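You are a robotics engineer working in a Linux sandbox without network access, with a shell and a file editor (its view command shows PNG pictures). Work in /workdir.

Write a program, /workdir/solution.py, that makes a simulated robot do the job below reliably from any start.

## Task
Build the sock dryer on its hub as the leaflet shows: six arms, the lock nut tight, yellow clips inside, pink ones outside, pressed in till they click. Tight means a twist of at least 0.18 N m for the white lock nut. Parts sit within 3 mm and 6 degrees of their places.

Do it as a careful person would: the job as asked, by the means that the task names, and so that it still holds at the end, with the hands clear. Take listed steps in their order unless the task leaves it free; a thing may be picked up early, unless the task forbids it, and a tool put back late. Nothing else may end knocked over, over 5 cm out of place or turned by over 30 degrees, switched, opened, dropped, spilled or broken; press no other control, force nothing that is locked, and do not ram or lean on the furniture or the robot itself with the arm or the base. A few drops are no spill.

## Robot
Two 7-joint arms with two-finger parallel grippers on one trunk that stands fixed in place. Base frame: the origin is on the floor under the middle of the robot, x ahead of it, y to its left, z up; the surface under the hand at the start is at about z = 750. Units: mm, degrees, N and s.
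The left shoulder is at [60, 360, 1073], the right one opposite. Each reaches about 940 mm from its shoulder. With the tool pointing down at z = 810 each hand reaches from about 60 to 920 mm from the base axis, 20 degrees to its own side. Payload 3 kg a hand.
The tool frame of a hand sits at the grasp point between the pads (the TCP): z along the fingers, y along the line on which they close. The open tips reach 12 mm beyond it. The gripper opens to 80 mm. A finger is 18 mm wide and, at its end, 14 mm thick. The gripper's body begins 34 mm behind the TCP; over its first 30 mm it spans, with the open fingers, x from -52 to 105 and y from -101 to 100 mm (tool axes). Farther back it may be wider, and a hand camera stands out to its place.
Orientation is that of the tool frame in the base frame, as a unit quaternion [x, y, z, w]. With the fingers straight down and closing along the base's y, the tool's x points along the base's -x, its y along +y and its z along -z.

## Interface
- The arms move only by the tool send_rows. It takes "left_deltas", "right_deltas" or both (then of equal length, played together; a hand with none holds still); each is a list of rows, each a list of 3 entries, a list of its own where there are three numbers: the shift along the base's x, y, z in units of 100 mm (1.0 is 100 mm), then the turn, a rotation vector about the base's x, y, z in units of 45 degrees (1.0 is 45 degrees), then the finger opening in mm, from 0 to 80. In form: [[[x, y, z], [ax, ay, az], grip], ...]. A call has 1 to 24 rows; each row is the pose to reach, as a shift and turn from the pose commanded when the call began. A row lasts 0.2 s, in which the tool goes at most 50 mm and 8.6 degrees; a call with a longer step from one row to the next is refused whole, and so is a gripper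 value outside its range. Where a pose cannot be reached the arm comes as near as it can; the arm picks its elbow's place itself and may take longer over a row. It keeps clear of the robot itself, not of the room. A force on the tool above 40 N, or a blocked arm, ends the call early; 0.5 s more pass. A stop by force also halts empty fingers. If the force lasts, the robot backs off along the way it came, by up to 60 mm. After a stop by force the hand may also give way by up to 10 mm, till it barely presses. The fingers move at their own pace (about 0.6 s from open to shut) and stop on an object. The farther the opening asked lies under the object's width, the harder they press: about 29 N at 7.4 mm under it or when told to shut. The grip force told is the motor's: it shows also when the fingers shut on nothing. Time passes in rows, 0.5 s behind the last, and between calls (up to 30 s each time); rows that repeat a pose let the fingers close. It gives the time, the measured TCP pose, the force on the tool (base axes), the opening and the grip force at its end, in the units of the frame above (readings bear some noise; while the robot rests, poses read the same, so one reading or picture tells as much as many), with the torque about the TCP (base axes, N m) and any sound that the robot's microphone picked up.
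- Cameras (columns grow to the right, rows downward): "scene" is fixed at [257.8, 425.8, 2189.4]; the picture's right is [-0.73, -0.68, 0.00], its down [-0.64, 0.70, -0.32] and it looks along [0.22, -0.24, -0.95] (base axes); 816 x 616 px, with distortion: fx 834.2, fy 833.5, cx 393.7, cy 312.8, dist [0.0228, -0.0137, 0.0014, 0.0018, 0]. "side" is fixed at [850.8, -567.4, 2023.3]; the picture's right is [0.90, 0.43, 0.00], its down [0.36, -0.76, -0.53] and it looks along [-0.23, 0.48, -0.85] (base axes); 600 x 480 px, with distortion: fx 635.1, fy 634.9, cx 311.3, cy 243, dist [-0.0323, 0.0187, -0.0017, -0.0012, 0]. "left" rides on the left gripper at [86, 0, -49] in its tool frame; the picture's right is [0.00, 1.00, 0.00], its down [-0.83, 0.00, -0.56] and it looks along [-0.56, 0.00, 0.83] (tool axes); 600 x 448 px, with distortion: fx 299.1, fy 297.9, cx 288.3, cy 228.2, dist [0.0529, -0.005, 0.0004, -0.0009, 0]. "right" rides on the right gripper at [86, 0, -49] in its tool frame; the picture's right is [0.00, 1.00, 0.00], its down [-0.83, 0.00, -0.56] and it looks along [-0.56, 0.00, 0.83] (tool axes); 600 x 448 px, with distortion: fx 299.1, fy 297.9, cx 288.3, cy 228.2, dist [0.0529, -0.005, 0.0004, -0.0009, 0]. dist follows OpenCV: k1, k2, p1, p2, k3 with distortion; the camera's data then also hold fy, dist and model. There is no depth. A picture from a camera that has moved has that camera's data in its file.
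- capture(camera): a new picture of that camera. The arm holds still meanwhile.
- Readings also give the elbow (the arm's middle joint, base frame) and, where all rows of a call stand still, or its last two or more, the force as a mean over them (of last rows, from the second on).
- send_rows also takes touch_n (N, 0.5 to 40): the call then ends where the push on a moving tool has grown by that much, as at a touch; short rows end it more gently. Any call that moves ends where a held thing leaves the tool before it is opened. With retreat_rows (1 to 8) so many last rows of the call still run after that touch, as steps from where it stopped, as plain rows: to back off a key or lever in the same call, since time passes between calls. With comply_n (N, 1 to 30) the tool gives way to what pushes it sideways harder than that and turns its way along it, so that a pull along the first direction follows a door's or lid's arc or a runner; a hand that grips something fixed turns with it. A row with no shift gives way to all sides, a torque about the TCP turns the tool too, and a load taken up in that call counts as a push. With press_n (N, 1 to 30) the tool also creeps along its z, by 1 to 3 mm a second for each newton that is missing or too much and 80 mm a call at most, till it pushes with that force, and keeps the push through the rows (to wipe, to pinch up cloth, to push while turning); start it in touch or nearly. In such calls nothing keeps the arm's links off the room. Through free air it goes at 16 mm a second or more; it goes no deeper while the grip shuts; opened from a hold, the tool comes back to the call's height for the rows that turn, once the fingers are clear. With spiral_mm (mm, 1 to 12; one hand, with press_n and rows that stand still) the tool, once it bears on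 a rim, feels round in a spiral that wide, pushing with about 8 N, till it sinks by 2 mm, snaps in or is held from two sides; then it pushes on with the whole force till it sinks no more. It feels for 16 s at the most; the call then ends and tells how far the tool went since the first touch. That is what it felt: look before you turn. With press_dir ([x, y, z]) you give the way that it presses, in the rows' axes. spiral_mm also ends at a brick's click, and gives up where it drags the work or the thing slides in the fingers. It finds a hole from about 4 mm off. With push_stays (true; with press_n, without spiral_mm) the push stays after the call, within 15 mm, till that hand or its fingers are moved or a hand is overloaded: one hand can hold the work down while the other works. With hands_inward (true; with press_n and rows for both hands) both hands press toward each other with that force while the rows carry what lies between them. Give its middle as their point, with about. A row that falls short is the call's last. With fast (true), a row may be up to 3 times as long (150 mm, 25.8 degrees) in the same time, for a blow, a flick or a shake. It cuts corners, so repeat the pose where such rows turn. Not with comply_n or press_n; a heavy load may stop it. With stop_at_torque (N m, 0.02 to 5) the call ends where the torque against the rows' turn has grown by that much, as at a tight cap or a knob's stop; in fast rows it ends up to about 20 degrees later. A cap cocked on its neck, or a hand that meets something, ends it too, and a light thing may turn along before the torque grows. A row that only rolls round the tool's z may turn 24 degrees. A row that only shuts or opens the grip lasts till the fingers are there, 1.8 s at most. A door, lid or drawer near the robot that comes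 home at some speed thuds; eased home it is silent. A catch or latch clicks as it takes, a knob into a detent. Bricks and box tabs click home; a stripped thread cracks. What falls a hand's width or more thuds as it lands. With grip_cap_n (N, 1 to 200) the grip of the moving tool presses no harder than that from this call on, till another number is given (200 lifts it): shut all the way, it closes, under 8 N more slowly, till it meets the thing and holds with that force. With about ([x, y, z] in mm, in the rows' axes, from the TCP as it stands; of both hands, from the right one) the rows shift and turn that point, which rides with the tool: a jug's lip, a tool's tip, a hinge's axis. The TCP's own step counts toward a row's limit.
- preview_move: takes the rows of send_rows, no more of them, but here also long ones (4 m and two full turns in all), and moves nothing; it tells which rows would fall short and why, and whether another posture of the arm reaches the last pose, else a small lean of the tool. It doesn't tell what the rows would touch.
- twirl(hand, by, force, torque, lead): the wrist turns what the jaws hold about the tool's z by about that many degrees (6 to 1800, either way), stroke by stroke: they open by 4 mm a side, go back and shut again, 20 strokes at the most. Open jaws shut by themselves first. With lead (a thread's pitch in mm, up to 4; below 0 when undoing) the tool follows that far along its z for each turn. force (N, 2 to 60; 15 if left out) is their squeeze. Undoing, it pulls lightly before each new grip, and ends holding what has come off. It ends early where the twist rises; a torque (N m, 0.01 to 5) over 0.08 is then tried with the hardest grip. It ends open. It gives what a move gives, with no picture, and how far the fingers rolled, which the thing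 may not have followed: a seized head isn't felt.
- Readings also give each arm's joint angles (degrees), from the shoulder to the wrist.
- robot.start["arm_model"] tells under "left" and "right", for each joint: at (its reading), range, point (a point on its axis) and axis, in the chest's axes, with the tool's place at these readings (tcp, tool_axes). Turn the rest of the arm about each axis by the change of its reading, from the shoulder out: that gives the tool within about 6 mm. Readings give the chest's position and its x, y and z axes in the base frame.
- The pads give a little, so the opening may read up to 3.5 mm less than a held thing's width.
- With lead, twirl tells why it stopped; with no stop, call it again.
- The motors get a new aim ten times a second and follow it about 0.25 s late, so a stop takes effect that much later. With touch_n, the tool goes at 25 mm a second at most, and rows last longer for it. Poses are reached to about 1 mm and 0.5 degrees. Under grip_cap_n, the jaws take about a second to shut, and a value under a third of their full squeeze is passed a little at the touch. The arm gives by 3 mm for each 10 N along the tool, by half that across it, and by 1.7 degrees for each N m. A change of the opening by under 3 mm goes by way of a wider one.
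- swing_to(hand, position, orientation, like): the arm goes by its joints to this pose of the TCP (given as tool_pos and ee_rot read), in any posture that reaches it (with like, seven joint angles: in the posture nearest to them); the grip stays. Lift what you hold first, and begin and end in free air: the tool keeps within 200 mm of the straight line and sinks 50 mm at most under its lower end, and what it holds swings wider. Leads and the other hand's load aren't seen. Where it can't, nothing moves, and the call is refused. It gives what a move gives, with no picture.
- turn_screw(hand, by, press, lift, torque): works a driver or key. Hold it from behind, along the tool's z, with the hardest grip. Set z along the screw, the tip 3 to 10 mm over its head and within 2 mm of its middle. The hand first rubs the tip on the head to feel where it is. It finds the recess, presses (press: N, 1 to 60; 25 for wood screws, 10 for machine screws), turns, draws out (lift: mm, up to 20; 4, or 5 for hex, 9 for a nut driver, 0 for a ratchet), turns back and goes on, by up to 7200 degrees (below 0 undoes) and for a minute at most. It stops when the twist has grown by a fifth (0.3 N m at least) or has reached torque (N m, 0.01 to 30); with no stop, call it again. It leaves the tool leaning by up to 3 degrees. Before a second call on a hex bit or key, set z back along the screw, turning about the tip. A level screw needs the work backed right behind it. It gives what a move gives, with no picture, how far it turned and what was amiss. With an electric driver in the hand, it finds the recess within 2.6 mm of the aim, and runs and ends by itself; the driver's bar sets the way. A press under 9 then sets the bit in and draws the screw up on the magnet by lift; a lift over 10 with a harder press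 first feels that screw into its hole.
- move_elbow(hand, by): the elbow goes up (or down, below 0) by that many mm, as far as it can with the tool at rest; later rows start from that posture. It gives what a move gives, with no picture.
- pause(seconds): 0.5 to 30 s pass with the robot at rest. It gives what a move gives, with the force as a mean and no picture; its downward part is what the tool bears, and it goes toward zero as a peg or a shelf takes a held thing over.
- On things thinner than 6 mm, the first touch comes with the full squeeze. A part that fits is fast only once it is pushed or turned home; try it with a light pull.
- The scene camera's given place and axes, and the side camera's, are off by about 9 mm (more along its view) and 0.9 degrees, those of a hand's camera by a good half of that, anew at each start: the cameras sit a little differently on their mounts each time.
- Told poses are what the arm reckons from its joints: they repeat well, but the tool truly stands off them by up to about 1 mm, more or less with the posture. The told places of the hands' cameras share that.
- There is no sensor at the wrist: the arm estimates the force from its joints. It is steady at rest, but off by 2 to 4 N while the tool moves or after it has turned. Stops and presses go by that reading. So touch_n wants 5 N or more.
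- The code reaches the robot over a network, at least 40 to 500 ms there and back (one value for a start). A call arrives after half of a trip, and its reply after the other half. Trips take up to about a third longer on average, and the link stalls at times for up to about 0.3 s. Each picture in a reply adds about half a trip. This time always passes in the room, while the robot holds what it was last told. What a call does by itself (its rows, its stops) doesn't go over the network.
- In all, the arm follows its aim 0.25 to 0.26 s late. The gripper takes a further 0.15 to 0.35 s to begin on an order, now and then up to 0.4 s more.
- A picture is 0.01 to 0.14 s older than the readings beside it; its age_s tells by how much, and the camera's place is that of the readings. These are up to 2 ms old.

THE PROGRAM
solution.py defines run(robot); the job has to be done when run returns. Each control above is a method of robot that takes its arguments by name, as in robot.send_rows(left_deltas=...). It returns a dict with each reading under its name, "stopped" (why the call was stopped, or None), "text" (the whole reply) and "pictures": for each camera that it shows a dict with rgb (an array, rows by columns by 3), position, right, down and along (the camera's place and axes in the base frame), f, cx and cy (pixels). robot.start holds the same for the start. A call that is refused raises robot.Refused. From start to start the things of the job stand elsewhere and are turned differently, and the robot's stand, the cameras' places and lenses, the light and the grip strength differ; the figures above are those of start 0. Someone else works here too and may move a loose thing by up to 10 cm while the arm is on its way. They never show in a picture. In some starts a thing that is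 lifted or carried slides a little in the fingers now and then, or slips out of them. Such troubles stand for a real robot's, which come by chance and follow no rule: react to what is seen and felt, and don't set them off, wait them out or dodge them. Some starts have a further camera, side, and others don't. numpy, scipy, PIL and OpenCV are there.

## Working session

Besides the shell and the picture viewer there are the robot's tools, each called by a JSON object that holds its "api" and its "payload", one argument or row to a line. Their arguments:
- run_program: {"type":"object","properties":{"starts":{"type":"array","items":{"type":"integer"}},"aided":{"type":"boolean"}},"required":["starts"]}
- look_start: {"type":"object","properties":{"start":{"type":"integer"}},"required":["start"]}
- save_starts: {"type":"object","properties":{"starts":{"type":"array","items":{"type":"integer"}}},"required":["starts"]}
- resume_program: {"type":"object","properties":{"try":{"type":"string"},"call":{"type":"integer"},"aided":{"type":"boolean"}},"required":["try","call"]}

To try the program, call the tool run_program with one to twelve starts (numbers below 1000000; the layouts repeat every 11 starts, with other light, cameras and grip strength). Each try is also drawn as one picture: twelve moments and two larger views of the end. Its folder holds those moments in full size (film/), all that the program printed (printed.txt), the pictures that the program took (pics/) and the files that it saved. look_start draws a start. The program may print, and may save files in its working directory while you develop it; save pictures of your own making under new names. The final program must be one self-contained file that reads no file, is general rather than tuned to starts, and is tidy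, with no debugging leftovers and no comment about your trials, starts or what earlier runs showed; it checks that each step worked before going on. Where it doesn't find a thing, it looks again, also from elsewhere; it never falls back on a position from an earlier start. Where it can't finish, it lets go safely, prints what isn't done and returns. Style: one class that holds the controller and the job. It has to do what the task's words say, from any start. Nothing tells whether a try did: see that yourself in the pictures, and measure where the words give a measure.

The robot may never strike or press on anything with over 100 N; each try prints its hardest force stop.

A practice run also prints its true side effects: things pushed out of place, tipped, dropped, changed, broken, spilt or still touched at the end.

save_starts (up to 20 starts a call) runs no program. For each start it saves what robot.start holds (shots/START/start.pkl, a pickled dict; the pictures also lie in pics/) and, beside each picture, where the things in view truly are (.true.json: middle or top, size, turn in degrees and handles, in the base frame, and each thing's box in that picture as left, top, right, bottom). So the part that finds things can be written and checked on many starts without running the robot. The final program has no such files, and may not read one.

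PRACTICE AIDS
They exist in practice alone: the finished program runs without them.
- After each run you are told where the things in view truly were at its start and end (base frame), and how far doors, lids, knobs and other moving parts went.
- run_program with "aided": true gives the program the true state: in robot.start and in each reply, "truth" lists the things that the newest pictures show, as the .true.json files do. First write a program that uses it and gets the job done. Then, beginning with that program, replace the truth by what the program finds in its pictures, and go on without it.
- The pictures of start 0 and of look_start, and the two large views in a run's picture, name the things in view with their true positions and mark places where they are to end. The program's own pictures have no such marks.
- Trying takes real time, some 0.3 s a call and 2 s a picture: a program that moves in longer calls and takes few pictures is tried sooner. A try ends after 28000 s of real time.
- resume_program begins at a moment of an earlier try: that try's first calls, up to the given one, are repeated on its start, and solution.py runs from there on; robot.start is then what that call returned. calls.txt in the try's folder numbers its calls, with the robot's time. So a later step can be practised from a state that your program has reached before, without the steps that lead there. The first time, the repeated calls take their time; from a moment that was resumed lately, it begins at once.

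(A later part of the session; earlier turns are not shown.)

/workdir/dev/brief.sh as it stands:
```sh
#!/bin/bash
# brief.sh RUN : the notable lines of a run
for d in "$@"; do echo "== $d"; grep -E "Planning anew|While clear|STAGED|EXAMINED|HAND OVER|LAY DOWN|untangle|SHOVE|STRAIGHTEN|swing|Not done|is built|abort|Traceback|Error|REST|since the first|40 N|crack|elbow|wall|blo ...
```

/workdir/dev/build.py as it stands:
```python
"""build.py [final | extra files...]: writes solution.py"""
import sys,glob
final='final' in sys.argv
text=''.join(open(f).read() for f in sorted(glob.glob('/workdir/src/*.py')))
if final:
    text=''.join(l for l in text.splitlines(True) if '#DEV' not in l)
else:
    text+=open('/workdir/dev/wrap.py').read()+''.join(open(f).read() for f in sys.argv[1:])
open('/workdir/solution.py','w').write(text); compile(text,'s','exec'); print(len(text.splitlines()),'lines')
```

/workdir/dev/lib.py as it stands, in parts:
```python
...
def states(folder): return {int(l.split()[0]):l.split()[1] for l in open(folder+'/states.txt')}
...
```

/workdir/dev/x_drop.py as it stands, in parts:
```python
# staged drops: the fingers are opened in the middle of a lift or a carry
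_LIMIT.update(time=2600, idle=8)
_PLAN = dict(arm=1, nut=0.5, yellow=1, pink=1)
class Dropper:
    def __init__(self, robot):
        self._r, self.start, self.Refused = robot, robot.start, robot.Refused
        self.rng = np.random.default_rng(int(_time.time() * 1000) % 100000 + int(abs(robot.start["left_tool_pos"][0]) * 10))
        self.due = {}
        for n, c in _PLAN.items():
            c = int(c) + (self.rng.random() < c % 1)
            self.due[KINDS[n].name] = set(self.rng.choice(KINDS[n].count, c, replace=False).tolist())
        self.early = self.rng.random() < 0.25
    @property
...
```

```bash
cd /workdir; dev/brief.sh runs/020_start55 | grep -v elbow | cut -c1-200; awk '{print $3}' v/mc_pink.txt | sort | uniq -c; grep -v " pick\| shove" v/mc_pink.txt; grep "world\|STRAI\|yaw" runs/019_start62/log.txt | tail -26 | cut -c1-130; grep "world\|STRAI\|yaw" runs/019_start63/log.txt | tail -17 | cut -c1-130
```

```text
== runs/020_start55
[0 1236s] SHOVE pink clip right [ 724. -111.  787.  162.   -4.  -77.] -> [ 691. -127.  787. -150.   36.   71.] [746. -95. 794.  25. -14.  62.] -239 29
[14 1305s] EXAMINED pink clip [ 689. -117.  762.] [ 709.95 -128.25  772.48 -136.24   27.01   93.42] score 0.75 0.75
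[14 1305s] SHOVE pink clip right [ 710. -128.  772. -136.   27.   93.] -> [ 682. -136.  772.  117.   55.  -80.] [683. -89. 768.  21. -18.  98.] 51 83
[30 1375s] EXAMINED pink clip [ 685. -160.  762.] [ 708.3  -161.41  772.74 -148.38    0.53  101.24] score 0.82 0.82
[35 1406s] HAND OVER pink clip to left site (0, 0, 43) [0. 1. 0.] lean 0 cost 44 188 [-0.    0.76 -0.65] [-0.   -0.76 -0.65]
The sock dryer is built.
wall 357 cpu 81
     23 NONE
     34 pick
      2 poke
      1 shove
1 L1 NONE r 136 a -94 lie 1 axis -86 leaflet [-228. -229.] at [510. -86.] 50s
2 L2 NONE r 127 a -2 lie 2 axis 69 leaflet [-137.   90.] at [797. -55.] 7s
4 L4 NONE r 169 a -79 lie 1 axis -82 leaflet [ -97. -190.] at [ 702. -115.] 19s
5 L5 NONE r 124 a -5 lie 1 axis 150 leaflet [-136.   18.] at [ 741. -113.] 13s
11 L0 NONE r 132 a -93 lie 1 axis 28 leaflet [-274. -143.] at [665. -33.] 35s
12 L1 NONE r 134 a -1 lie 1 axis 152 leaflet [-92. -88.] at [654.  47.] 27s
13 L2 NONE r 120 a -106 lie 1 axis 119 leaflet [-299.  -19.] at [ 637. -167.] 34s
15 L4 poke r 148 a -145 lie 1 axis 46 leaflet [-260. -131.] at [550. -33.] 36s
21 L10 NONE r 136 a -40 lie 2 axis 116 leaflet [-137.    8.] at [ 776. -138.] 16s
22 L0 NONE r 172 a 1 lie 1 axis -145 leaflet [-95.  -8.] at [843. 103.] 3s
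24 L2 NONE r 122 a -122 lie 1 axis 47 leaflet [-331.   -6.] at [ 605. -155.] 42s
25 L3 NONE r 183 a 16 lie 1 axis 170 leaflet [-88.  68.] at [845. -48.] 4s
26 L4 NONE r 134 a -19 lie 1 axis 111 leaflet [-21. -54.] at [798.   9.] 6s
30 L8 NONE r 183 a 27 lie 2 axis 90 leaflet [-55.  -1.] at [883. -16.] 4s
31 L9 NONE r 134 a -15 lie 2 axis -133 leaflet [-90.  26.] at [749. -86.] 11s
33 L0 NONE r 167 a -24 lie 2 axis -141 leaflet [-114.  -80.] at [824.  32.] 3s
35 L2 NONE r 128 a -88 lie 2 axis -109 leaflet [-262.  -32.] at [ 675. -179.] 29s
43 L10 NONE r 154 a -2 lie 1 axis -127 leaflet [-78.  86.] at [826. -54.] 4s
44 L0 NONE r 169 a -27 lie 1 axis 85 leaflet [-116.  -88.] at [822.  23.] 4s
49 L5 NONE r 131 a -117 lie 2 axis 64 leaflet [-325.  -78.] at [ 558. -220.] 44s
52 L8 poke r 164 a -39 lie 1 axis 92 leaflet [-134. -174.] at [ 848. -203.] 5s
53 L9 NONE r 128 a -45 lie 2 axis -20 leaflet [-125.  -31.] at [ 710. -142.] 22s
56 L1 NONE r 164 a -15 lie 2 axis -126 leaflet [ -66. -128.] at [678.   6.] 26s
57 L2 NONE r 133 a -141 lie 1 axis -47 leaflet [-369.   15.] at [ 567. -134.] 40s
59 L4 NONE r 135 a -106 lie 2 axis 96 leaflet [-169. -164.] at [635. -79.] 38s
[251 711s]   yaw 0.58
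[251 711s]   world [ 3.11  1.06  2.66  2.8  -0.19  2.44] own [ 1.42 -0.21  1.69  1.71 -1.7   0.64]
[317 850s]   yaw 0.62
[317 850s] STRAIGHTEN [348.   6.] [ 0.29 -1.31  0.   -0.   -0.   -1.37]
[323 863s]   yaw 0.59
[323 863s]   world [ 2.97  1.36  2.53  0.78 -0.24  3.34] own [ 1.19  0.06  1.61 -0.27 -1.77  1.44]
[323 863s] STRAIGHTEN [495.  10.] [-0.01 -0.96 -0.    0.    0.   -0.65]
[329 877s]   yaw 0.59
[329 877s]   world [2.9  1.41 2.55 0.71 0.08 2.05] own [ 1.09  0.09  1.62 -0.32 -1.43  0.14]
[329 877s] STRAIGHTEN [493.  95.] [-0.01 -0.93 -0.   -0.    0.   -0.62]
[335 890s]   yaw 0.7
[335 890s] STRAIGHTEN [420. -34.] [ 0.19  1.37  0.   -0.   -0.    1.06]
[341 905s]   yaw 0.65
[341 905s]   world [3.08 1.55 2.62 0.53 1.86 2.53] own [ 1.07  0.17  1.7  -0.55  0.14  0.35]
[341 905s] STRAIGHTEN [493.  95.] [-0.01 -1.13 -0.    0.    0.   -0.76]
[347 920s]   yaw 0.65
[347 920s]   world [1.82 1.82 2.97 0.74 1.81 2.47] own [-0.13  0.53  2.08 -0.41 -0.01  0.26]
[347 920s] STRAIGHTEN [345.  91.] [-0.01 -1.15 -0.    0.    0.   -0.78]
[353 932s]   yaw 0.5
[353 932s]   world [1.63 1.36 1.49 0.3  1.91 2.44] own [-0.22  0.39  1.18 -0.25  0.47  0.36]
[353 932s] STRAIGHTEN [494.  10.] [-0.01 -0.85 -0.   -0.    0.   -0.57]
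[359 944s]   yaw 0.57
[359 944s]   world [1.55 1.45 1.68 0.33 3.19 1.63] own [-0.39  0.28  1.09 -0.44  1.65 -0.48]
[359 944s] STRAIGHTEN [422. -35.] [-0.02 -1.1   0.   -0.   -0.   -0.74]
[365 957s]   yaw 0.55
[365 957s]   world [1.54 1.55 1.6  0.49 0.39 1.79] own [-0.28  0.42  0.98 -0.31 -1.1  -0.21]
[221 701s]   world [3.84 2.4  3.23 1.51 3.29 5.6 ] own [ 1.73  0.66  1.79 -0.02  1.39  3.4 ]
[285 834s]   yaw 0.74
[285 834s] STRAIGHTEN [ 795. -140.] [-0.5  -1.66 -0.    0.    0.   -1.49]
[292 852s]   yaw 0.8
[292 852s]   world [3.56 2.25 2.86 1.22 3.64 2.75] own [0.82 0.17 1.63 0.14 1.91 0.19]
[292 852s] STRAIGHTEN [ 722. -184.] [-0.01 -1.5   0.    0.   -0.   -1.02]
[298 866s]   yaw 0.87
[298 866s]   world [3.53 2.2  2.37 1.25 1.61 3.02] own [ 0.66  0.17  1.15 -0.02 -0.49  0.11]
[298 866s] STRAIGHTEN [793. -56.] [-0.03 -1.48 -0.    0.    0.   -1.  ]
[304 882s]   yaw 0.89
[304 882s]   world [1.97 2.21 2.66 1.28 1.51 2.8 ] own [-1.05  0.1   1.44  0.04 -0.64 -0.24]
[304 882s] STRAIGHTEN [ 794. -140.] [-0.01 -1.26  0.    0.   -0.   -0.85]
[310 894s]   yaw 0.63
[310 894s]   world [1.55 1.99 2.97 1.39 1.31 0.86] own [-0.48  0.25  1.76  0.41  0.05 -0.93]
[310 894s] STRAIGHTEN [645. -59.] [-0.02 -1.19  0.    0.   -0.   -0.8 ]
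[317 913s]   yaw 0.57
[317 913s]   world [1.53 1.66 1.48 1.7  1.76 0.46] own [ 0.1   0.38  0.26  0.39  0.31 -1.06]
```

```bash
cd /workdir && cp -r src dev/old/src_v5 && python3 - <<'EOF'
S={int(l.split()[0]):l.split()[1] for l in open('runs/019_start62/states.txt')}
open('dev/x_state.py','w').write('_STATE = %r\n'%S[max(S)])
EOF
python3 dev/build.py dev/x_state.py dev/x_twist.py; tail -2 runs/019_start62/calls.txt
```

```text
2110 lines
365 956.8 s capture
366 961.2 s send_rows
```

{"api": "resume_program", "payload": {
  "try": "019_start62",
  "call": 366
}}

```text
start 62: the program ran to its end; ended at 1014 s after 38 calls; force stops 0; side effects: none; picture: runs/021_start62/film.png
truly, at the start (base frame, mm): teal dryer arm middle [226.0, 202.0, 758.0], turned 129.0 degrees; teal dryer arm middle [371.0, 269.0, 758.0], turned -73.0 degrees; teal dryer arm middle [326.0, 410.0, 758.0], turned 45.0 degrees; teal dryer arm middle [576.0, 295.0, 758.0], turned 9.0 degrees; teal dryer arm middle [580.0, 147.0, 758.0], turned -85.0 degrees; teal dryer arm middle [569.0, 375.0, 758.0], turned 7.0 degrees; yellow swivel clip middle [291.0, -218.0, 788.0], turned -5.0 degrees; yellow swivel clip middle [299.0, -262.0, 788.0], turned 6.0 degrees; yellow swivel clip middle [306.0, -306.0, 788.0], turned 17.0 degrees; yellow swivel clip middle [337.0, -210.0, 788.0], turned -2.0 degrees; yellow swivel clip middle [344.0, -254.0, 788.0], turned 9.0 degrees; yellow swivel clip middle [352.0, -299.0, 788.0], turned 20.0 degrees; pink swivel clip middle [461.0, -166.0, 788.0], turned -22.0 degrees; pink swivel clip middle [456.0, -211.0, 788.0], turned -11.0 degrees; pink swivel clip middle [450.0, -255.0, 788.0], turned 0.0 degrees; pink swivel clip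 middle [507.0, -171.0, 788.0], turned -19.0 degrees
truly, at the end (base frame, mm): teal dryer arm middle [346.0, 90.0, 836.0], turned 152.0 degrees; teal dryer arm middle [348.0, 7.0, 836.0], turned -149.0 degrees; teal dryer arm middle [494.0, 10.0, 836.0], turned -29.0 degrees; teal dryer arm middle [493.0, 94.0, 836.0], turned 31.0 degrees; teal dryer arm middle [418.0, 135.0, 836.0], turned 92.0 degrees; teal dryer arm middle [421.0, -34.0, 836.0], turned -90.0 degrees; yellow swivel clip middle [494.0, 9.0, 867.0], turned -27.0 degrees; yellow swivel clip middle [345.0, 91.0, 867.0], turned -26.0 degrees; yellow swivel clip middle [421.0, -35.0, 867.0], turned 92.0 degrees; yellow swivel clip middle [347.0, 6.0, 867.0], turned 31.0 degrees; yellow swivel clip middle [493.0, 94.0, 867.0], turned 31.0 degrees; yellow swivel clip middle [418.0, 136.0, 867.0], turned 92.0 degrees; pink swivel clip middle [540.0, -16.0, 867.0], turned -28.0 degrees; pink swivel clip middle [538.0, 121.0, 867.0], turned 32.0 degrees; pink swivel clip middle [299.0, 115.0, 867.0], turned 153.0 degrees; pink swivel clip middle [416.0, 188.0, 867.0], turned -88.0 degrees
wall 183 cpu 3
```

```bash
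cd /workdir; cut -c1-120 runs/021_start62/log.txt; grep "twirl\|  nut" runs/019_start62/log.txt | cut -c1-150
```

```text
[4 970s] open [0.03, -0.03, 0.15]
[5 970s]   nut [ 0.14  0.13 15.72 -0.27 -0.15 -0.  ] score 0.74
[8 974s] shut [0.13, -0.07, 0.2] 34.7 28.8
[9 976s] turn 1 0.92 [0.09, -0.08, 0.05] [-0.3  0.3  0.4] 34.7 snap
[10 977s] turn 2 1.73 [0.11, 0.13, 0.15] [-1.2  0.4  0.2] 34.7 snap
[11 979s] turn 3 2.38 [0.19, 0.12, 0.33] [0.1 0.4 0.1] 34.7 snap
[12 980s] turn 4 2.54 [0.21, 0.15, 0.8] [0.4 0.3 0.1] 34.7 snap
[13 981s] turn 5 3.83 [0.2, 0.19, 0.67] [0.7 0.9 0. ] 34.8 snap
[14 983s] turn 6 4.97 [0.17, 0.11, 0.55] [0.2 1.3 0.4] 34.8 snap
[15 984s] turn 8 7.08 [0.02, 0.14, 0.59] [ 0.1  0.8 -0.7] 35.0 snap
[17 987s] open [-0.01, 0.2, 0.13]
[18 988s] back [0.01, 0.01, 0.09]
[19 988s]   nut [-0.22  0.23 15.79 -0.09 -0.1  -0.  ] score 0.71
[22 992s] shut [0.02, 0.06, 0.14] 34.6 28.7
[23 994s] turn -1 -1.19 [0.06, 0.11, 0.21] [-0.4  0.9 -0.2] 34.6 snap
[24 995s] turn -2 -2.16 [0.01, 0.08, 0.15] [-0.7  0.7 -0.4] 34.6 snap
[25 997s] turn -3 -2.73 [-0.01, 0.11, -0.19] [-1.5  0.4 -0.4] 34.6 snap
[26 998s] turn -4 -3.7 [0.02, 0.04, -0.26] [-1.4  0.4 -0.9] 34.6 snap
[27 1000s] turn -5 -4.84 [-0.02, -0.05, -0.18] [-1.   0.6 -0.6] 34.6 snap
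[28 1001s] turn -6 -5.89 [0.05, 0.05, -0.12] [-0.5  0.9 -0.3] 34.6 snap
[29 1002s] turn -8 -8.25 [0.14, 0.17, 0.1] [-0.2  0.5 -0.4] 34.6 snap
[30 1004s] turn -10 -10.12 [0.01, 0.03, 0.0] [-0.6  0.5 -0.8] 34.6 snap
[31 1005s] turn -12 -12.48 [0.11, 0.01, 0.18] [-0.5  0.  -0.9] 34.6 snap
[32 1006s] turn -15 -15.5 [0.22, 0.05, 0.15] [-0.4 -0.6 -0.3] 34.6 snap
[33 1008s] turn -18 -18.21 [0.25, -0.01, 0.1] [ 0.  -0.9  0.4] 34.6 snap
[35 1010s] open [0.2, 0.01, 0.09]
[36 1012s] back [0.3, -0.02, 0.05]
[37 1012s]   nut [-0.1   0.16 15.58 -0.16 -0.2  -0.  ] score 0.71
wall 183 cpu 3
    [141] twirl:  | fingers rolled: 720.0 | strokes: 5
[141 371s]   twirl [419.8   48.8  873.23] 54.6 [-1.6 -3.4 -4.6] [ 64.5  17.7 -15.6 128.7   9.3  34.1 116.4] 
[142 371s]   nut [-0.01 -0.74 25.55 -0.22 -0.21  0.  ] score 0.72
    [144] twirl:  | fingers rolled: 720.0 | strokes: 6
[144 437s]   twirl [419.2   49.1  869.33] 53.8 [2.1 2.4 5.4] [ 73.5  19.1 -24.3 129.1  15.8  33.2 -26.2] 
[145 437s]   nut [ 0.07 -0.15 20.71  0.06 -0.21  0.  ] score 0.74
    [147] twirl:  | fingers rolled: 720.0 | strokes: 5
[147 484s]   twirl [419.6   49.7  860.43] 54.2 [ 0.  -1.7 -4.4] [ 65.3  19.5 -16.  128.7   9.5  32.3 116.1] 
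[148 484s]   nut [ 0.39 -0.84 15.76  0.38 -0.42  0.  ] score 0.66
    [151] twirl: the twist at the wrist rose to the torque asked for | fingers rolled: 18.0 | strokes: 2
[151 505s]   twirl [419.8   49.8  861.23] 53.6 [-1.4  0.8 -0.2] [ 38.7  19.    9.8 128.5  -5.8  32.7 -29.4] 
[152 505s]   nut [ 0.38 -0.05 15.52 -0.4   0.04  0.  ] score 0.71
```

```bash
cd /workdir && sed -i 's/_PLAN = dict(.*/_PLAN = dict(arm=0.3, nut=0.2, yellow=1.5, pink=2)/; s/self.rng.random() < 0.25/self.rng.random() < 0.4/g; s/time=2600, idle=8/time=3000, idle=10/' dev/x_drop.py && python3 dev/build.py dev/x_drop.py
```

```text
2116 lines
```

{"api": "run_program", "payload": {
  "starts": [33,34,35,36,37,38,39,40,41,42,43],
  "aided": true
}}

```text
start 33: the program ran to its end; ended at 1697 s after 488 calls; force stops 0; side effects: none; picture: runs/022_start33/film.png
truly, at the start (base frame, mm): teal dryer arm middle [839.0, 180.0, 758.0], turned -88.0 degrees; teal dryer arm middle [680.0, 341.0, 758.0], turned -8.0 degrees; teal dryer arm middle [598.0, 502.0, 758.0], turned -49.0 degrees; teal dryer arm middle [816.0, 316.0, 758.0], turned -136.0 degrees; teal dryer arm middle [499.0, 416.0, 758.0], turned -69.0 degrees; teal dryer arm middle [829.0, 517.0, 758.0], turned 6.0 degrees; yellow swivel clip middle [546.0, -173.0, 788.0], turned -22.0 degrees; yellow swivel clip middle [540.0, -218.0, 788.0], turned -11.0 degrees; yellow swivel clip middle [535.0, -262.0, 788.0], turned 0.0 degrees; yellow swivel clip middle [591.0, -179.0, 788.0], turned -19.0 degrees; yellow swivel clip middle [586.0, -223.0, 788.0], turned -8.0 degrees; yellow swivel clip middle [580.0, -268.0, 788.0], turned 3.0 degrees; pink swivel clip middle [733.0, -62.0, 788.0], turned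 -21.0 degrees; pink swivel clip middle [729.0, -107.0, 788.0], turned -10.0 degrees; pink swivel clip middle [724.0, -151.0, 788.0], turned 1.0 degrees; pink swivel clip middle [779.0, -67.0, 788.0], turned -18.0 degrees
truly, at the end (base frame, mm): teal dryer arm middle [669.0, 184.0, 836.0], turned 91.0 degrees; teal dryer arm middle [743.0, 59.0, 836.0], turned -29.0 degrees; teal dryer arm middle [671.0, 16.0, 836.0], turned -89.0 degrees; teal dryer arm middle [597.0, 142.0, 836.0], turned 150.0 degrees; teal dryer arm middle [597.0, 58.0, 836.0], turned -150.0 degrees; teal dryer arm middle [743.0, 143.0, 836.0], turned 30.0 degrees; yellow swivel clip middle [672.0, 15.0, 867.0], turned -90.0 degrees; yellow swivel clip middle [744.0, 58.0, 867.0], turned 151.0 degrees; yellow swivel clip middle [596.0, 57.0, 867.0], turned 30.0 degrees; yellow swivel clip middle [597.0, 142.0, 867.0], turned -30.0 degrees; yellow swivel clip middle [669.0, 185.0, 867.0], turned 91.0 degrees; yellow swivel clip middle [743.0, 143.0, 867.0], turned -149.0 degrees; pink swivel clip middle [697.0, -27.0, 844.0], turned 5.0 degrees; pink swivel clip middle [668.0, 237.0, 867.0], turned -89.0 degrees; pink swivel clip middle [551.0, 31.0, 867.0], turned 30.0 degrees; pink swivel clip middle [551.0, 168.0, 867.0], turned -30.0 degrees
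dev abort at 18 mounted
wall 2405 cpu 333

start 34: the program ran to its end; ended at 1373 s after 405 calls; force stops 0; side effects: none; picture: runs/022_start34/film.png
truly, at the start (base frame, mm): teal dryer arm middle [369.0, 258.0, 758.0], turned -160.0 degrees; teal dryer arm middle [422.0, 348.0, 758.0], turned 20.0 degrees; teal dryer arm middle [411.0, 448.0, 758.0], turned 150.0 degrees; teal dryer arm middle [515.0, 320.0, 758.0], turned 92.0 degrees; teal dryer arm middle [655.0, 272.0, 758.0], turned 9.0 degrees; teal dryer arm middle [643.0, 393.0, 758.0], turned 43.0 degrees; yellow swivel clip middle [373.0, -143.0, 788.0], turned 2.0 degrees; yellow swivel clip middle [387.0, -186.0, 788.0], turned 13.0 degrees; yellow swivel clip middle [400.0, -229.0, 788.0], turned 24.0 degrees; yellow swivel clip middle [417.0, -129.0, 788.0], turned 5.0 degrees; yellow swivel clip middle [431.0, -172.0, 788.0], turned 16.0 degrees; yellow swivel clip middle [444.0, -215.0, 788.0], turned 27.0 degrees; pink swivel clip middle [549.0, -216.0, 788.0], turned -3.0 degrees; pink swivel clip middle [558.0, -260.0, 788.0], turned 8.0 degrees; pink swivel clip middle [567.0, -304.0, 788.0], turned 19.0 degrees; pink swivel clip middle [594.0, -207.0, 788.0], turned 0.0 degrees
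truly, at the end (base frame, mm): teal dryer arm middle [448.0, 93.0, 836.0], turned 150.0 degrees; teal dryer arm middle [593.0, 8.0, 836.0], turned -31.0 degrees; teal dryer arm middle [447.0, 9.0, 836.0], turned -150.0 degrees; teal dryer arm middle [520.0, 135.0, 836.0], turned 91.0 degrees; teal dryer arm middle [520.0, -34.0, 836.0], turned -90.0 degrees; teal dryer arm middle [593.0, 92.0, 836.0], turned 30.0 degrees; yellow swivel clip middle [593.0, 7.0, 867.0], turned -31.0 degrees; yellow swivel clip middle [594.0, 93.0, 867.0], turned 30.0 degrees; yellow swivel clip middle [520.0, -34.0, 867.0], turned 89.0 degrees; yellow swivel clip middle [447.0, 93.0, 867.0], turned 150.0 degrees; yellow swivel clip middle [446.0, 8.0, 867.0], turned 30.0 degrees; yellow swivel clip middle [520.0, 135.0, 867.0], turned 91.0 degrees; pink swivel clip middle [639.0, 119.0, 867.0], turned 30.0 degrees; pink swivel clip middle [401.0, -18.0, 867.0], turned 29.0 degrees; pink swivel clip middle [638.0, -19.0, 867.0], turned 150.0 degrees; pink swivel clip middle [402.0, 119.0, 867.0], turned -30.0 degrees
The sock dryer is built.
wall 2471 cpu 479

start 35: the program ran to its end; ended at 970 s after 361 calls; force stops 0; side effects: none; picture: runs/022_start35/film.png
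truly, at the start (base frame, mm): teal dryer arm middle [553.0, 189.0, 758.0], turned 20.0 degrees; teal dryer arm middle [709.0, 163.0, 758.0], turned -169.0 degrees; teal dryer arm middle [606.0, 328.0, 758.0], turned 25.0 degrees; teal dryer arm middle [838.0, 85.0, 758.0], turned -25.0 degrees; teal dryer arm middle [870.0, 232.0, 758.0], turned -56.0 degrees; teal dryer arm middle [778.0, 358.0, 758.0], turned 88.0 degrees; yellow swivel clip middle [523.0, -290.0, 788.0], turned -1.0 degrees; yellow swivel clip middle [534.0, -334.0, 788.0], turned 10.0 degrees; yellow swivel clip middle [544.0, -378.0, 788.0], turned 21.0 degrees; yellow swivel clip middle [567.0, -279.0, 788.0], turned 2.0 degrees; yellow swivel clip middle [578.0, -323.0, 788.0], turned 13.0 degrees; yellow swivel clip middle [589.0, -367.0, 788.0], turned 24.0 degrees; pink swivel clip middle [678.0, -270.0, 788.0], turned -24.0 degrees; pink swivel clip middle [672.0, -314.0, 788.0], turned -13.0 degrees; pink swivel clip middle [665.0, -359.0, 788.0], turned -2.0 degrees; pink swivel clip middle [724.0, -276.0, 788.0], turned -21.0 degrees
truly, at the end (base frame, mm): teal dryer arm middle [743.0, -91.0, 836.0], turned -29.0 degrees; teal dryer arm middle [598.0, -93.0, 836.0], turned -149.0 degrees; teal dryer arm middle [744.0, -8.0, 836.0], turned 30.0 degrees; teal dryer arm middle [597.0, -7.0, 836.0], turned 150.0 degrees; teal dryer arm middle [670.0, -134.0, 836.0], turned -90.0 degrees; teal dryer arm middle [671.0, 35.0, 836.0], turned 90.0 degrees; yellow swivel clip middle [597.0, -7.0, 867.0], turned -31.0 degrees; yellow swivel clip middle [744.0, -8.0, 867.0], turned 29.0 degrees; yellow swivel clip middle [670.0, -134.0, 867.0], turned 90.0 degrees; yellow swivel clip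 middle [744.0, -91.0, 867.0], turned -29.0 degrees; yellow swivel clip middle [597.0, -93.0, 867.0], turned 30.0 degrees; yellow swivel clip middle [671.0, 35.0, 867.0], turned 90.0 degrees; pink swivel clip middle [552.0, 19.0, 867.0], turned -30.0 degrees; pink swivel clip middle [790.0, -117.0, 867.0], turned 151.0 degrees; pink swivel clip middle [671.0, -186.0, 867.0], turned 90.0 degrees; pink swivel clip middle [789.0, 18.0, 867.0], turned 30.0 degrees
The sock dryer is built.
wall 1551 cpu 115

start 36: the program ran to its end; ended at 1065 s after 390 calls; force stops 0; side effects: none; picture: runs/022_start36/film.png
truly, at the start (base frame, mm): teal dryer arm middle [706.0, 92.0, 758.0], turned -147.0 degrees; teal dryer arm middle [556.0, 161.0, 758.0], turned -176.0 degrees; teal dryer arm middle [552.0, 248.0, 758.0], turned -167.0 degrees; teal dryer arm middle [767.0, 188.0, 758.0], turned -168.0 degrees; teal dryer arm middle [601.0, 328.0, 758.0], turned -175.0 degrees; teal dryer arm middle [785.0, 308.0, 758.0], turned -34.0 degrees; yellow swivel clip middle [508.0, -249.0, 788.0], turned -14.0 degrees; yellow swivel clip middle [508.0, -294.0, 788.0], turned -3.0 degrees; yellow swivel clip middle [509.0, -339.0, 788.0], turned 8.0 degrees; yellow swivel clip middle [554.0, -248.0, 788.0], turned -11.0 degrees; yellow swivel clip middle [554.0, -293.0, 788.0], turned 0.0 degrees; yellow swivel clip middle [555.0, -338.0, 788.0], turned 11.0 degrees; pink swivel clip middle [654.0, -381.0, 788.0], turned -2.0 degrees; pink swivel clip middle [664.0, -425.0, 788.0], turned 9.0 degrees; pink swivel clip middle [674.0, -469.0, 788.0], turned 20.0 degrees; pink swivel clip middle [699.0, -371.0, 788.0], turned 1.0 degrees
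truly, at the end (base frame, mm): teal dryer arm middle [669.0, -183.0, 836.0], turned -91.0 degrees; teal dryer arm middle [743.0, -142.0, 836.0], turned -30.0 degrees; teal dryer arm middle [597.0, -57.0, 836.0], turned 150.0 degrees; teal dryer arm middle [597.0, -141.0, 836.0], turned -150.0 degrees; teal dryer arm middle [670.0, -15.0, 836.0], turned 90.0 degrees; teal dryer arm middle [744.0, -59.0, 836.0], turned 29.0 degrees; yellow swivel clip middle [597.0, -57.0, 867.0], turned -30.0 degrees; yellow swivel clip middle [670.0, -14.0, 867.0], turned 90.0 degrees; yellow swivel clip middle [669.0, -184.0, 867.0], turned -91.0 degrees; yellow swivel clip middle [743.0, -142.0, 867.0], turned -30.0 degrees; yellow swivel clip middle [596.0, -142.0, 867.0], turned 30.0 degrees; yellow swivel clip middle [744.0, -58.0, 867.0], turned 29.0 degrees; pink swivel clip middle [551.0, -168.0, 867.0], turned 30.0 degrees; pink swivel clip middle [551.0, -31.0, 867.0], turned 150.0 degrees; pink swivel clip middle [880.0, -151.0, 756.0], turned 108.0 degrees; pink swivel clip middle [790.0, -33.0, 867.0], turned 29.0 degrees
dev abort at 23 mounted
wall 1877 cpu 230

start 37: the program ran to its end; ended at 951 s after 341 calls; force stops 0; side effects: none; picture: runs/022_start37/film.png
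truly, at the start (base frame, mm): teal dryer arm middle [521.0, 190.0, 758.0], turned 88.0 degrees; teal dryer arm middle [698.0, 386.0, 758.0], turned -163.0 degrees; teal dryer arm middle [541.0, 327.0, 758.0], turned -43.0 degrees; teal dryer arm middle [718.0, 236.0, 758.0], turned 37.0 degrees; teal dryer arm middle [540.0, 437.0, 758.0], turned 13.0 degrees; teal dryer arm middle [833.0, 381.0, 758.0], turned 106.0 degrees; yellow swivel clip middle [542.0, -185.0, 788.0], turned 0.0 degrees; yellow swivel clip middle [554.0, -228.0, 788.0], turned 11.0 degrees; yellow swivel clip middle [565.0, -272.0, 788.0], turned 22.0 degrees; yellow swivel clip middle [587.0, -173.0, 788.0], turned 3.0 degrees; yellow swivel clip middle [598.0, -217.0, 788.0], turned 14.0 degrees; yellow swivel clip middle [610.0, -260.0, 788.0], turned 25.0 degrees; pink swivel clip middle [670.0, -155.0, 788.0], turned -11.0 degrees; pink swivel clip middle [673.0, -200.0, 788.0], turned 0.0 degrees; pink swivel clip middle [676.0, -245.0, 788.0], turned 11.0 degrees; pink swivel clip middle [716.0, -152.0, 788.0], turned -8.0 degrees
truly, at the end (base frame, mm): teal dryer arm middle [598.0, 9.0, 836.0], turned -150.0 degrees; teal dryer arm middle [598.0, 92.0, 836.0], turned 150.0 degrees; teal dryer arm middle [670.0, -33.0, 836.0], turned -90.0 degrees; teal dryer arm middle [670.0, 135.0, 836.0], turned 90.0 degrees; teal dryer arm middle [744.0, 9.0, 836.0], turned -29.0 degrees; teal dryer arm middle [743.0, 93.0, 836.0], turned 30.0 degrees; yellow swivel clip middle [744.0, 9.0, 867.0], turned -28.0 degrees; yellow swivel clip middle [670.0, 135.0, 867.0], turned 90.0 degrees; yellow swivel clip middle [670.0, -34.0, 867.0], turned 90.0 degrees; yellow swivel clip middle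 [744.0, 93.0, 867.0], turned 30.0 degrees; yellow swivel clip middle [597.0, 93.0, 867.0], turned -30.0 degrees; yellow swivel clip middle [597.0, 8.0, 867.0], turned 30.0 degrees; pink swivel clip middle [670.0, 187.0, 867.0], turned -90.0 degrees; pink swivel clip middle [789.0, 119.0, 867.0], turned 30.0 degrees; pink swivel clip middle [670.0, -86.0, 867.0], turned 90.0 degrees; pink swivel clip middle [552.0, 119.0, 867.0], turned -30.0 degrees
The sock dryer is built.
wall 1553 cpu 104

start 38: the program ran to its end; ended at 726 s after 231 calls; force stops 0; side effects: none; picture: runs/022_start38/film.png
truly, at the start (base frame, mm): teal dryer arm middle [552.0, 143.0, 758.0], turned -78.0 degrees; teal dryer arm middle [586.0, 303.0, 758.0], turned -8.0 degrees; teal dryer arm middle [547.0, 253.0, 758.0], turned 5.0 degrees; teal dryer arm middle [472.0, 150.0, 758.0], turned -107.0 degrees; teal dryer arm middle [747.0, 119.0, 758.0], turned 150.0 degrees; teal dryer arm middle [779.0, 239.0, 758.0], turned 94.0 degrees; yellow swivel clip middle [469.0, -286.0, 788.0], turned -5.0 degrees; yellow swivel clip middle [477.0, -330.0, 788.0], turned 6.0 degrees; yellow swivel clip middle [485.0, -375.0, 788.0], turned 17.0 degrees; yellow swivel clip middle [515.0, -278.0, 788.0], turned -2.0 degrees; yellow swivel clip middle [522.0, -323.0, 788.0], turned 9.0 degrees; yellow swivel clip middle [530.0, -367.0, 788.0], turned 20.0 degrees; pink swivel clip middle [608.0, -315.0, 788.0], turned 8.0 degrees; pink swivel clip middle [625.0, -356.0, 788.0], turned 19.0 degrees; pink swivel clip middle [642.0, -398.0, 788.0], turned 30.0 degrees; pink swivel clip middle [650.0, -297.0, 788.0], turned 11.0 degrees
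truly, at the end (base frame, mm): teal dryer arm middle [620.0, -184.0, 836.0], turned -90.0 degrees; teal dryer arm middle [693.0, -143.0, 836.0], turned -31.0 degrees; teal dryer arm middle [694.0, -58.0, 836.0], turned 30.0 degrees; teal dryer arm middle [547.0, -141.0, 836.0], turned -150.0 degrees; teal dryer arm middle [547.0, -57.0, 836.0], turned 150.0 degrees; teal dryer arm middle [621.0, -15.0, 836.0], turned 90.0 degrees; yellow swivel clip middle [694.0, -58.0, 867.0], turned 30.0 degrees; yellow swivel clip middle [546.0, -141.0, 867.0], turned 29.0 degrees; yellow swivel clip middle [621.0, -15.0, 867.0], turned 90.0 degrees; yellow swivel clip middle [547.0, -57.0, 867.0], turned -30.0 degrees; yellow swivel clip middle [693.0, -143.0, 867.0], turned 150.0 degrees; yellow swivel clip middle [592.0, -273.0, 756.0], turned 161.0 degrees; pink swivel clip middle [608.0, -315.0, 788.0], turned 8.0 degrees; pink swivel clip middle [625.0, -356.0, 788.0], turned 19.0 degrees; pink swivel clip middle [642.0, -398.0, 788.0], turned 30.0 degrees; pink swivel clip middle [650.0, -297.0, 788.0], turned 11.0 degrees
dev abort at 12 mounted
wall 1714 cpu 455

start 39: the program ran to its end; ended at 1149 s after 380 calls; force stops 0; side effects: none; picture: runs/022_start39/film.png
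truly, at the start (base frame, mm): teal dryer arm middle [583.0, 310.0, 758.0], turned -20.0 degrees; teal dryer arm middle [425.0, 388.0, 758.0], turned 175.0 degrees; teal dryer arm middle [722.0, 124.0, 758.0], turned 36.0 degrees; teal dryer arm middle [483.0, 153.0, 758.0], turned -67.0 degrees; teal dryer arm middle [728.0, 239.0, 758.0], turned 25.0 degrees; teal dryer arm middle [392.0, 152.0, 758.0], turned 111.0 degrees; yellow swivel clip middle [416.0, -311.0, 788.0], turned -26.0 degrees; yellow swivel clip middle [408.0, -355.0, 788.0], turned -15.0 degrees; yellow swivel clip middle [399.0, -399.0, 788.0], turned -4.0 degrees; yellow swivel clip middle [461.0, -320.0, 788.0], turned -23.0 degrees; yellow swivel clip middle [453.0, -364.0, 788.0], turned -12.0 degrees; yellow swivel clip middle [444.0, -408.0, 788.0], turned -1.0 degrees; pink swivel clip middle [638.0, -314.0, 788.0], turned 0.0 degrees; pink swivel clip middle [650.0, -357.0, 788.0], turned 11.0 degrees; pink swivel clip middle [662.0, -401.0, 788.0], turned 22.0 degrees; pink swivel clip middle [683.0, -302.0, 788.0], turned 3.0 degrees
truly, at the end (base frame, mm): teal dryer arm middle [571.0, -134.0, 836.0], turned -90.0 degrees; teal dryer arm middle [497.0, -9.0, 836.0], turned 151.0 degrees; teal dryer arm middle [643.0, -8.0, 836.0], turned 30.0 degrees; teal dryer arm middle [498.0, -93.0, 836.0], turned -149.0 degrees; teal dryer arm middle [644.0, -92.0, 836.0], turned -30.0 degrees; teal dryer arm middle [570.0, 34.0, 836.0], turned 90.0 degrees; yellow swivel clip middle [644.0, -93.0, 867.0], turned -30.0 degrees; yellow swivel clip middle [644.0, -8.0, 867.0], turned 30.0 degrees; yellow swivel clip middle [497.0, -93.0, 867.0], turned 31.0 degrees; yellow swivel clip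 middle [571.0, -135.0, 867.0], turned -90.0 degrees; yellow swivel clip middle [496.0, -9.0, 867.0], turned -29.0 degrees; yellow swivel clip middle [570.0, 34.0, 867.0], turned 91.0 degrees; pink swivel clip middle [451.0, 17.0, 867.0], turned 151.0 degrees; pink swivel clip middle [689.0, 18.0, 867.0], turned 30.0 degrees; pink swivel clip middle [689.0, -119.0, 867.0], turned -30.0 degrees; pink swivel clip middle [452.0, -120.0, 867.0], turned 31.0 degrees
The sock dryer is built.
wall 1717 cpu 119

start 40: the program ran to its end; ended at 1206 s after 447 calls; force stops 0; side effects: none; picture: runs/022_start40/film.png
truly, at the start (base frame, mm): teal dryer arm middle [226.0, 202.0, 758.0], turned 129.0 degrees; teal dryer arm middle [371.0, 269.0, 758.0], turned -73.0 degrees; teal dryer arm middle [326.0, 410.0, 758.0], turned 45.0 degrees; teal dryer arm middle [576.0, 295.0, 758.0], turned 9.0 degrees; teal dryer arm middle [580.0, 147.0, 758.0], turned -85.0 degrees; teal dryer arm middle [569.0, 375.0, 758.0], turned 7.0 degrees; yellow swivel clip middle [291.0, -218.0, 788.0], turned -5.0 degrees; yellow swivel clip middle [299.0, -262.0, 788.0], turned 6.0 degrees; yellow swivel clip middle [306.0, -306.0, 788.0], turned 17.0 degrees; yellow swivel clip middle [337.0, -210.0, 788.0], turned -2.0 degrees; yellow swivel clip middle [344.0, -254.0, 788.0], turned 9.0 degrees; yellow swivel clip middle [352.0, -299.0, 788.0], turned 20.0 degrees; pink swivel clip middle [461.0, -166.0, 788.0], turned -22.0 degrees; pink swivel clip middle [456.0, -211.0, 788.0], turned -11.0 degrees; pink swivel clip middle [450.0, -255.0, 788.0], turned 0.0 degrees; pink swivel clip middle [507.0, -171.0, 788.0], turned -19.0 degrees
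truly, at the end (base frame, mm): teal dryer arm middle [347.0, 93.0, 836.0], turned 150.0 degrees; teal dryer arm middle [421.0, -34.0, 836.0], turned -90.0 degrees; teal dryer arm middle [347.0, 8.0, 836.0], turned -150.0 degrees; teal dryer arm middle [493.0, 93.0, 836.0], turned 30.0 degrees; teal dryer arm middle [420.0, 134.0, 836.0], turned 90.0 degrees; teal dryer arm middle [493.0, 8.0, 836.0], turned -30.0 degrees; yellow swivel clip middle [346.0, 7.0, 867.0], turned 31.0 degrees; yellow swivel clip middle [493.0, 8.0, 867.0], turned -32.0 degrees; yellow swivel clip middle [346.0, 93.0, 867.0], turned -31.0 degrees; yellow swivel clip middle [493.0, 93.0, 867.0], turned 30.0 degrees; yellow swivel clip middle [420.0, 135.0, 867.0], turned 90.0 degrees; yellow swivel clip middle [421.0, -34.0, 867.0], turned 90.0 degrees; pink swivel clip middle [538.0, -18.0, 867.0], turned -30.0 degrees; pink swivel clip middle [538.0, 119.0, 867.0], turned 30.0 degrees; pink swivel clip middle [301.0, 120.0, 867.0], turned 150.0 degrees; pink swivel clip middle [420.0, 187.0, 867.0], turned -90.0 degrees
The sock dryer is built.
wall 1904 cpu 133

start 41: the program ran to its end; ended at 1645 s after 575 calls; force stops 0; side effects: dryer pink2 on the floor; picture: runs/022_start41/film.png
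truly, at the start (base frame, mm): teal dryer arm middle [517.0, 188.0, 758.0], turned -95.0 degrees; teal dryer arm middle [594.0, 60.0, 758.0], turned -99.0 degrees; teal dryer arm middle [537.0, -84.0, 758.0], turned -99.0 degrees; teal dryer arm middle [697.0, 117.0, 758.0], turned -52.0 degrees; teal dryer arm middle [688.0, 286.0, 758.0], turned 22.0 degrees; teal dryer arm middle [812.0, 208.0, 758.0], turned 96.0 degrees; yellow swivel clip middle [557.0, -357.0, 788.0], turned 20.0 degrees; yellow swivel clip middle [582.0, -394.0, 788.0], turned 31.0 degrees; yellow swivel clip middle [608.0, -431.0, 788.0], turned 42.0 degrees; yellow swivel clip middle [595.0, -331.0, 788.0], turned 23.0 degrees; yellow swivel clip middle [620.0, -368.0, 788.0], turned 34.0 degrees; yellow swivel clip middle [646.0, -405.0, 788.0], turned 45.0 degrees; pink swivel clip middle [762.0, -308.0, 788.0], turned 0.0 degrees; pink swivel clip middle [774.0, -352.0, 788.0], turned 11.0 degrees; pink swivel clip middle [785.0, -395.0, 788.0], turned 22.0 degrees; pink swivel clip middle [807.0, -297.0, 788.0], turned 3.0 degrees
truly, at the end (base frame, mm): teal dryer arm middle [723.0, -184.0, 836.0], turned -88.0 degrees; teal dryer arm middle [794.0, -138.0, 836.0], turned -26.0 degrees; teal dryer arm middle [791.0, -55.0, 836.0], turned 32.0 degrees; teal dryer arm middle [648.0, -144.0, 836.0], turned -148.0 degrees; teal dryer arm middle [646.0, -60.0, 836.0], turned 152.0 degrees; teal dryer arm middle [717.0, -15.0, 836.0], turned 92.0 degrees; yellow swivel clip middle [795.0, -138.0, 867.0], turned -27.0 degrees; yellow swivel clip middle [645.0, -59.0, 867.0], turned 154.0 degrees; yellow swivel clip middle [723.0, -185.0, 867.0], turned -88.0 degrees; yellow swivel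 clip middle [648.0, -144.0, 867.0], turned 32.0 degrees; yellow swivel clip middle [792.0, -55.0, 867.0], turned 32.0 degrees; yellow swivel clip middle [717.0, -15.0, 867.0], turned 93.0 degrees; pink swivel clip middle [599.0, -35.0, 867.0], turned -29.0 degrees; pink swivel clip middle [715.0, 37.0, 867.0], turned 93.0 degrees; pink swivel clip middle [211.0, 183.0, 9.0], turned 151.0 degrees; pink swivel clip middle [604.0, -172.0, 867.0], turned 32.0 degrees
dev abort at 19 mounted
wall 2640 cpu 341

start 42: the program ran to its end; ended at 1518 s after 536 calls; force stops 0; side effects: none; picture: runs/022_start42/film.png
truly, at the start (base frame, mm): teal dryer arm middle [588.0, 174.0, 758.0], turned -105.0 degrees; teal dryer arm middle [439.0, -106.0, 758.0], turned -106.0 degrees; teal dryer arm middle [478.0, 201.0, 758.0], turned -126.0 degrees; teal dryer arm middle [819.0, 361.0, 758.0], turned -121.0 degrees; teal dryer arm middle [764.0, 155.0, 758.0], turned -86.0 degrees; teal dryer arm middle [567.0, 345.0, 758.0], turned 158.0 degrees; yellow swivel clip middle [474.0, -228.0, 788.0], turned -10.0 degrees; yellow swivel clip middle [478.0, -273.0, 788.0], turned 1.0 degrees; yellow swivel clip middle [482.0, -318.0, 788.0], turned 12.0 degrees; yellow swivel clip middle [520.0, -224.0, 788.0], turned -7.0 degrees; yellow swivel clip middle [524.0, -269.0, 788.0], turned 4.0 degrees; yellow swivel clip middle [528.0, -313.0, 788.0], turned 15.0 degrees; pink swivel clip middle [674.0, -300.0, 788.0], turned 5.0 degrees; pink swivel clip middle [689.0, -343.0, 788.0], turned 16.0 degrees; pink swivel clip middle [704.0, -385.0, 788.0], turned 27.0 degrees; pink swivel clip middle [717.0, -285.0, 788.0], turned 8.0 degrees
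truly, at the end (base frame, mm): teal dryer arm middle [693.0, -92.0, 836.0], turned -30.0 degrees; teal dryer arm middle [693.0, -7.0, 836.0], turned 30.0 degrees; teal dryer arm middle [547.0, -8.0, 836.0], turned 150.0 degrees; teal dryer arm middle [547.0, -92.0, 836.0], turned -150.0 degrees; teal dryer arm middle [621.0, -134.0, 836.0], turned -89.0 degrees; teal dryer arm middle [619.0, 35.0, 836.0], turned 91.0 degrees; yellow swivel clip middle [693.0, -92.0, 867.0], turned -30.0 degrees; yellow swivel clip middle [547.0, -92.0, 867.0], turned 30.0 degrees; yellow swivel clip middle [621.0, -135.0, 867.0], turned -90.0 degrees; yellow swivel clip middle [546.0, -7.0, 867.0], turned -30.0 degrees; yellow swivel clip middle [693.0, -7.0, 867.0], turned 31.0 degrees; yellow swivel clip middle [619.0, 35.0, 867.0], turned 91.0 degrees; pink swivel clip middle [738.0, -118.0, 867.0], turned -31.0 degrees; pink swivel clip middle [619.0, 87.0, 867.0], turned -89.0 degrees; pink swivel clip middle [501.0, 18.0, 867.0], turned -30.0 degrees; pink swivel clip middle [502.0, -119.0, 867.0], turned 30.0 degrees
The sock dryer is built.
wall 2529 cpu 211

start 43: the simulator could not run this start; take another
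```

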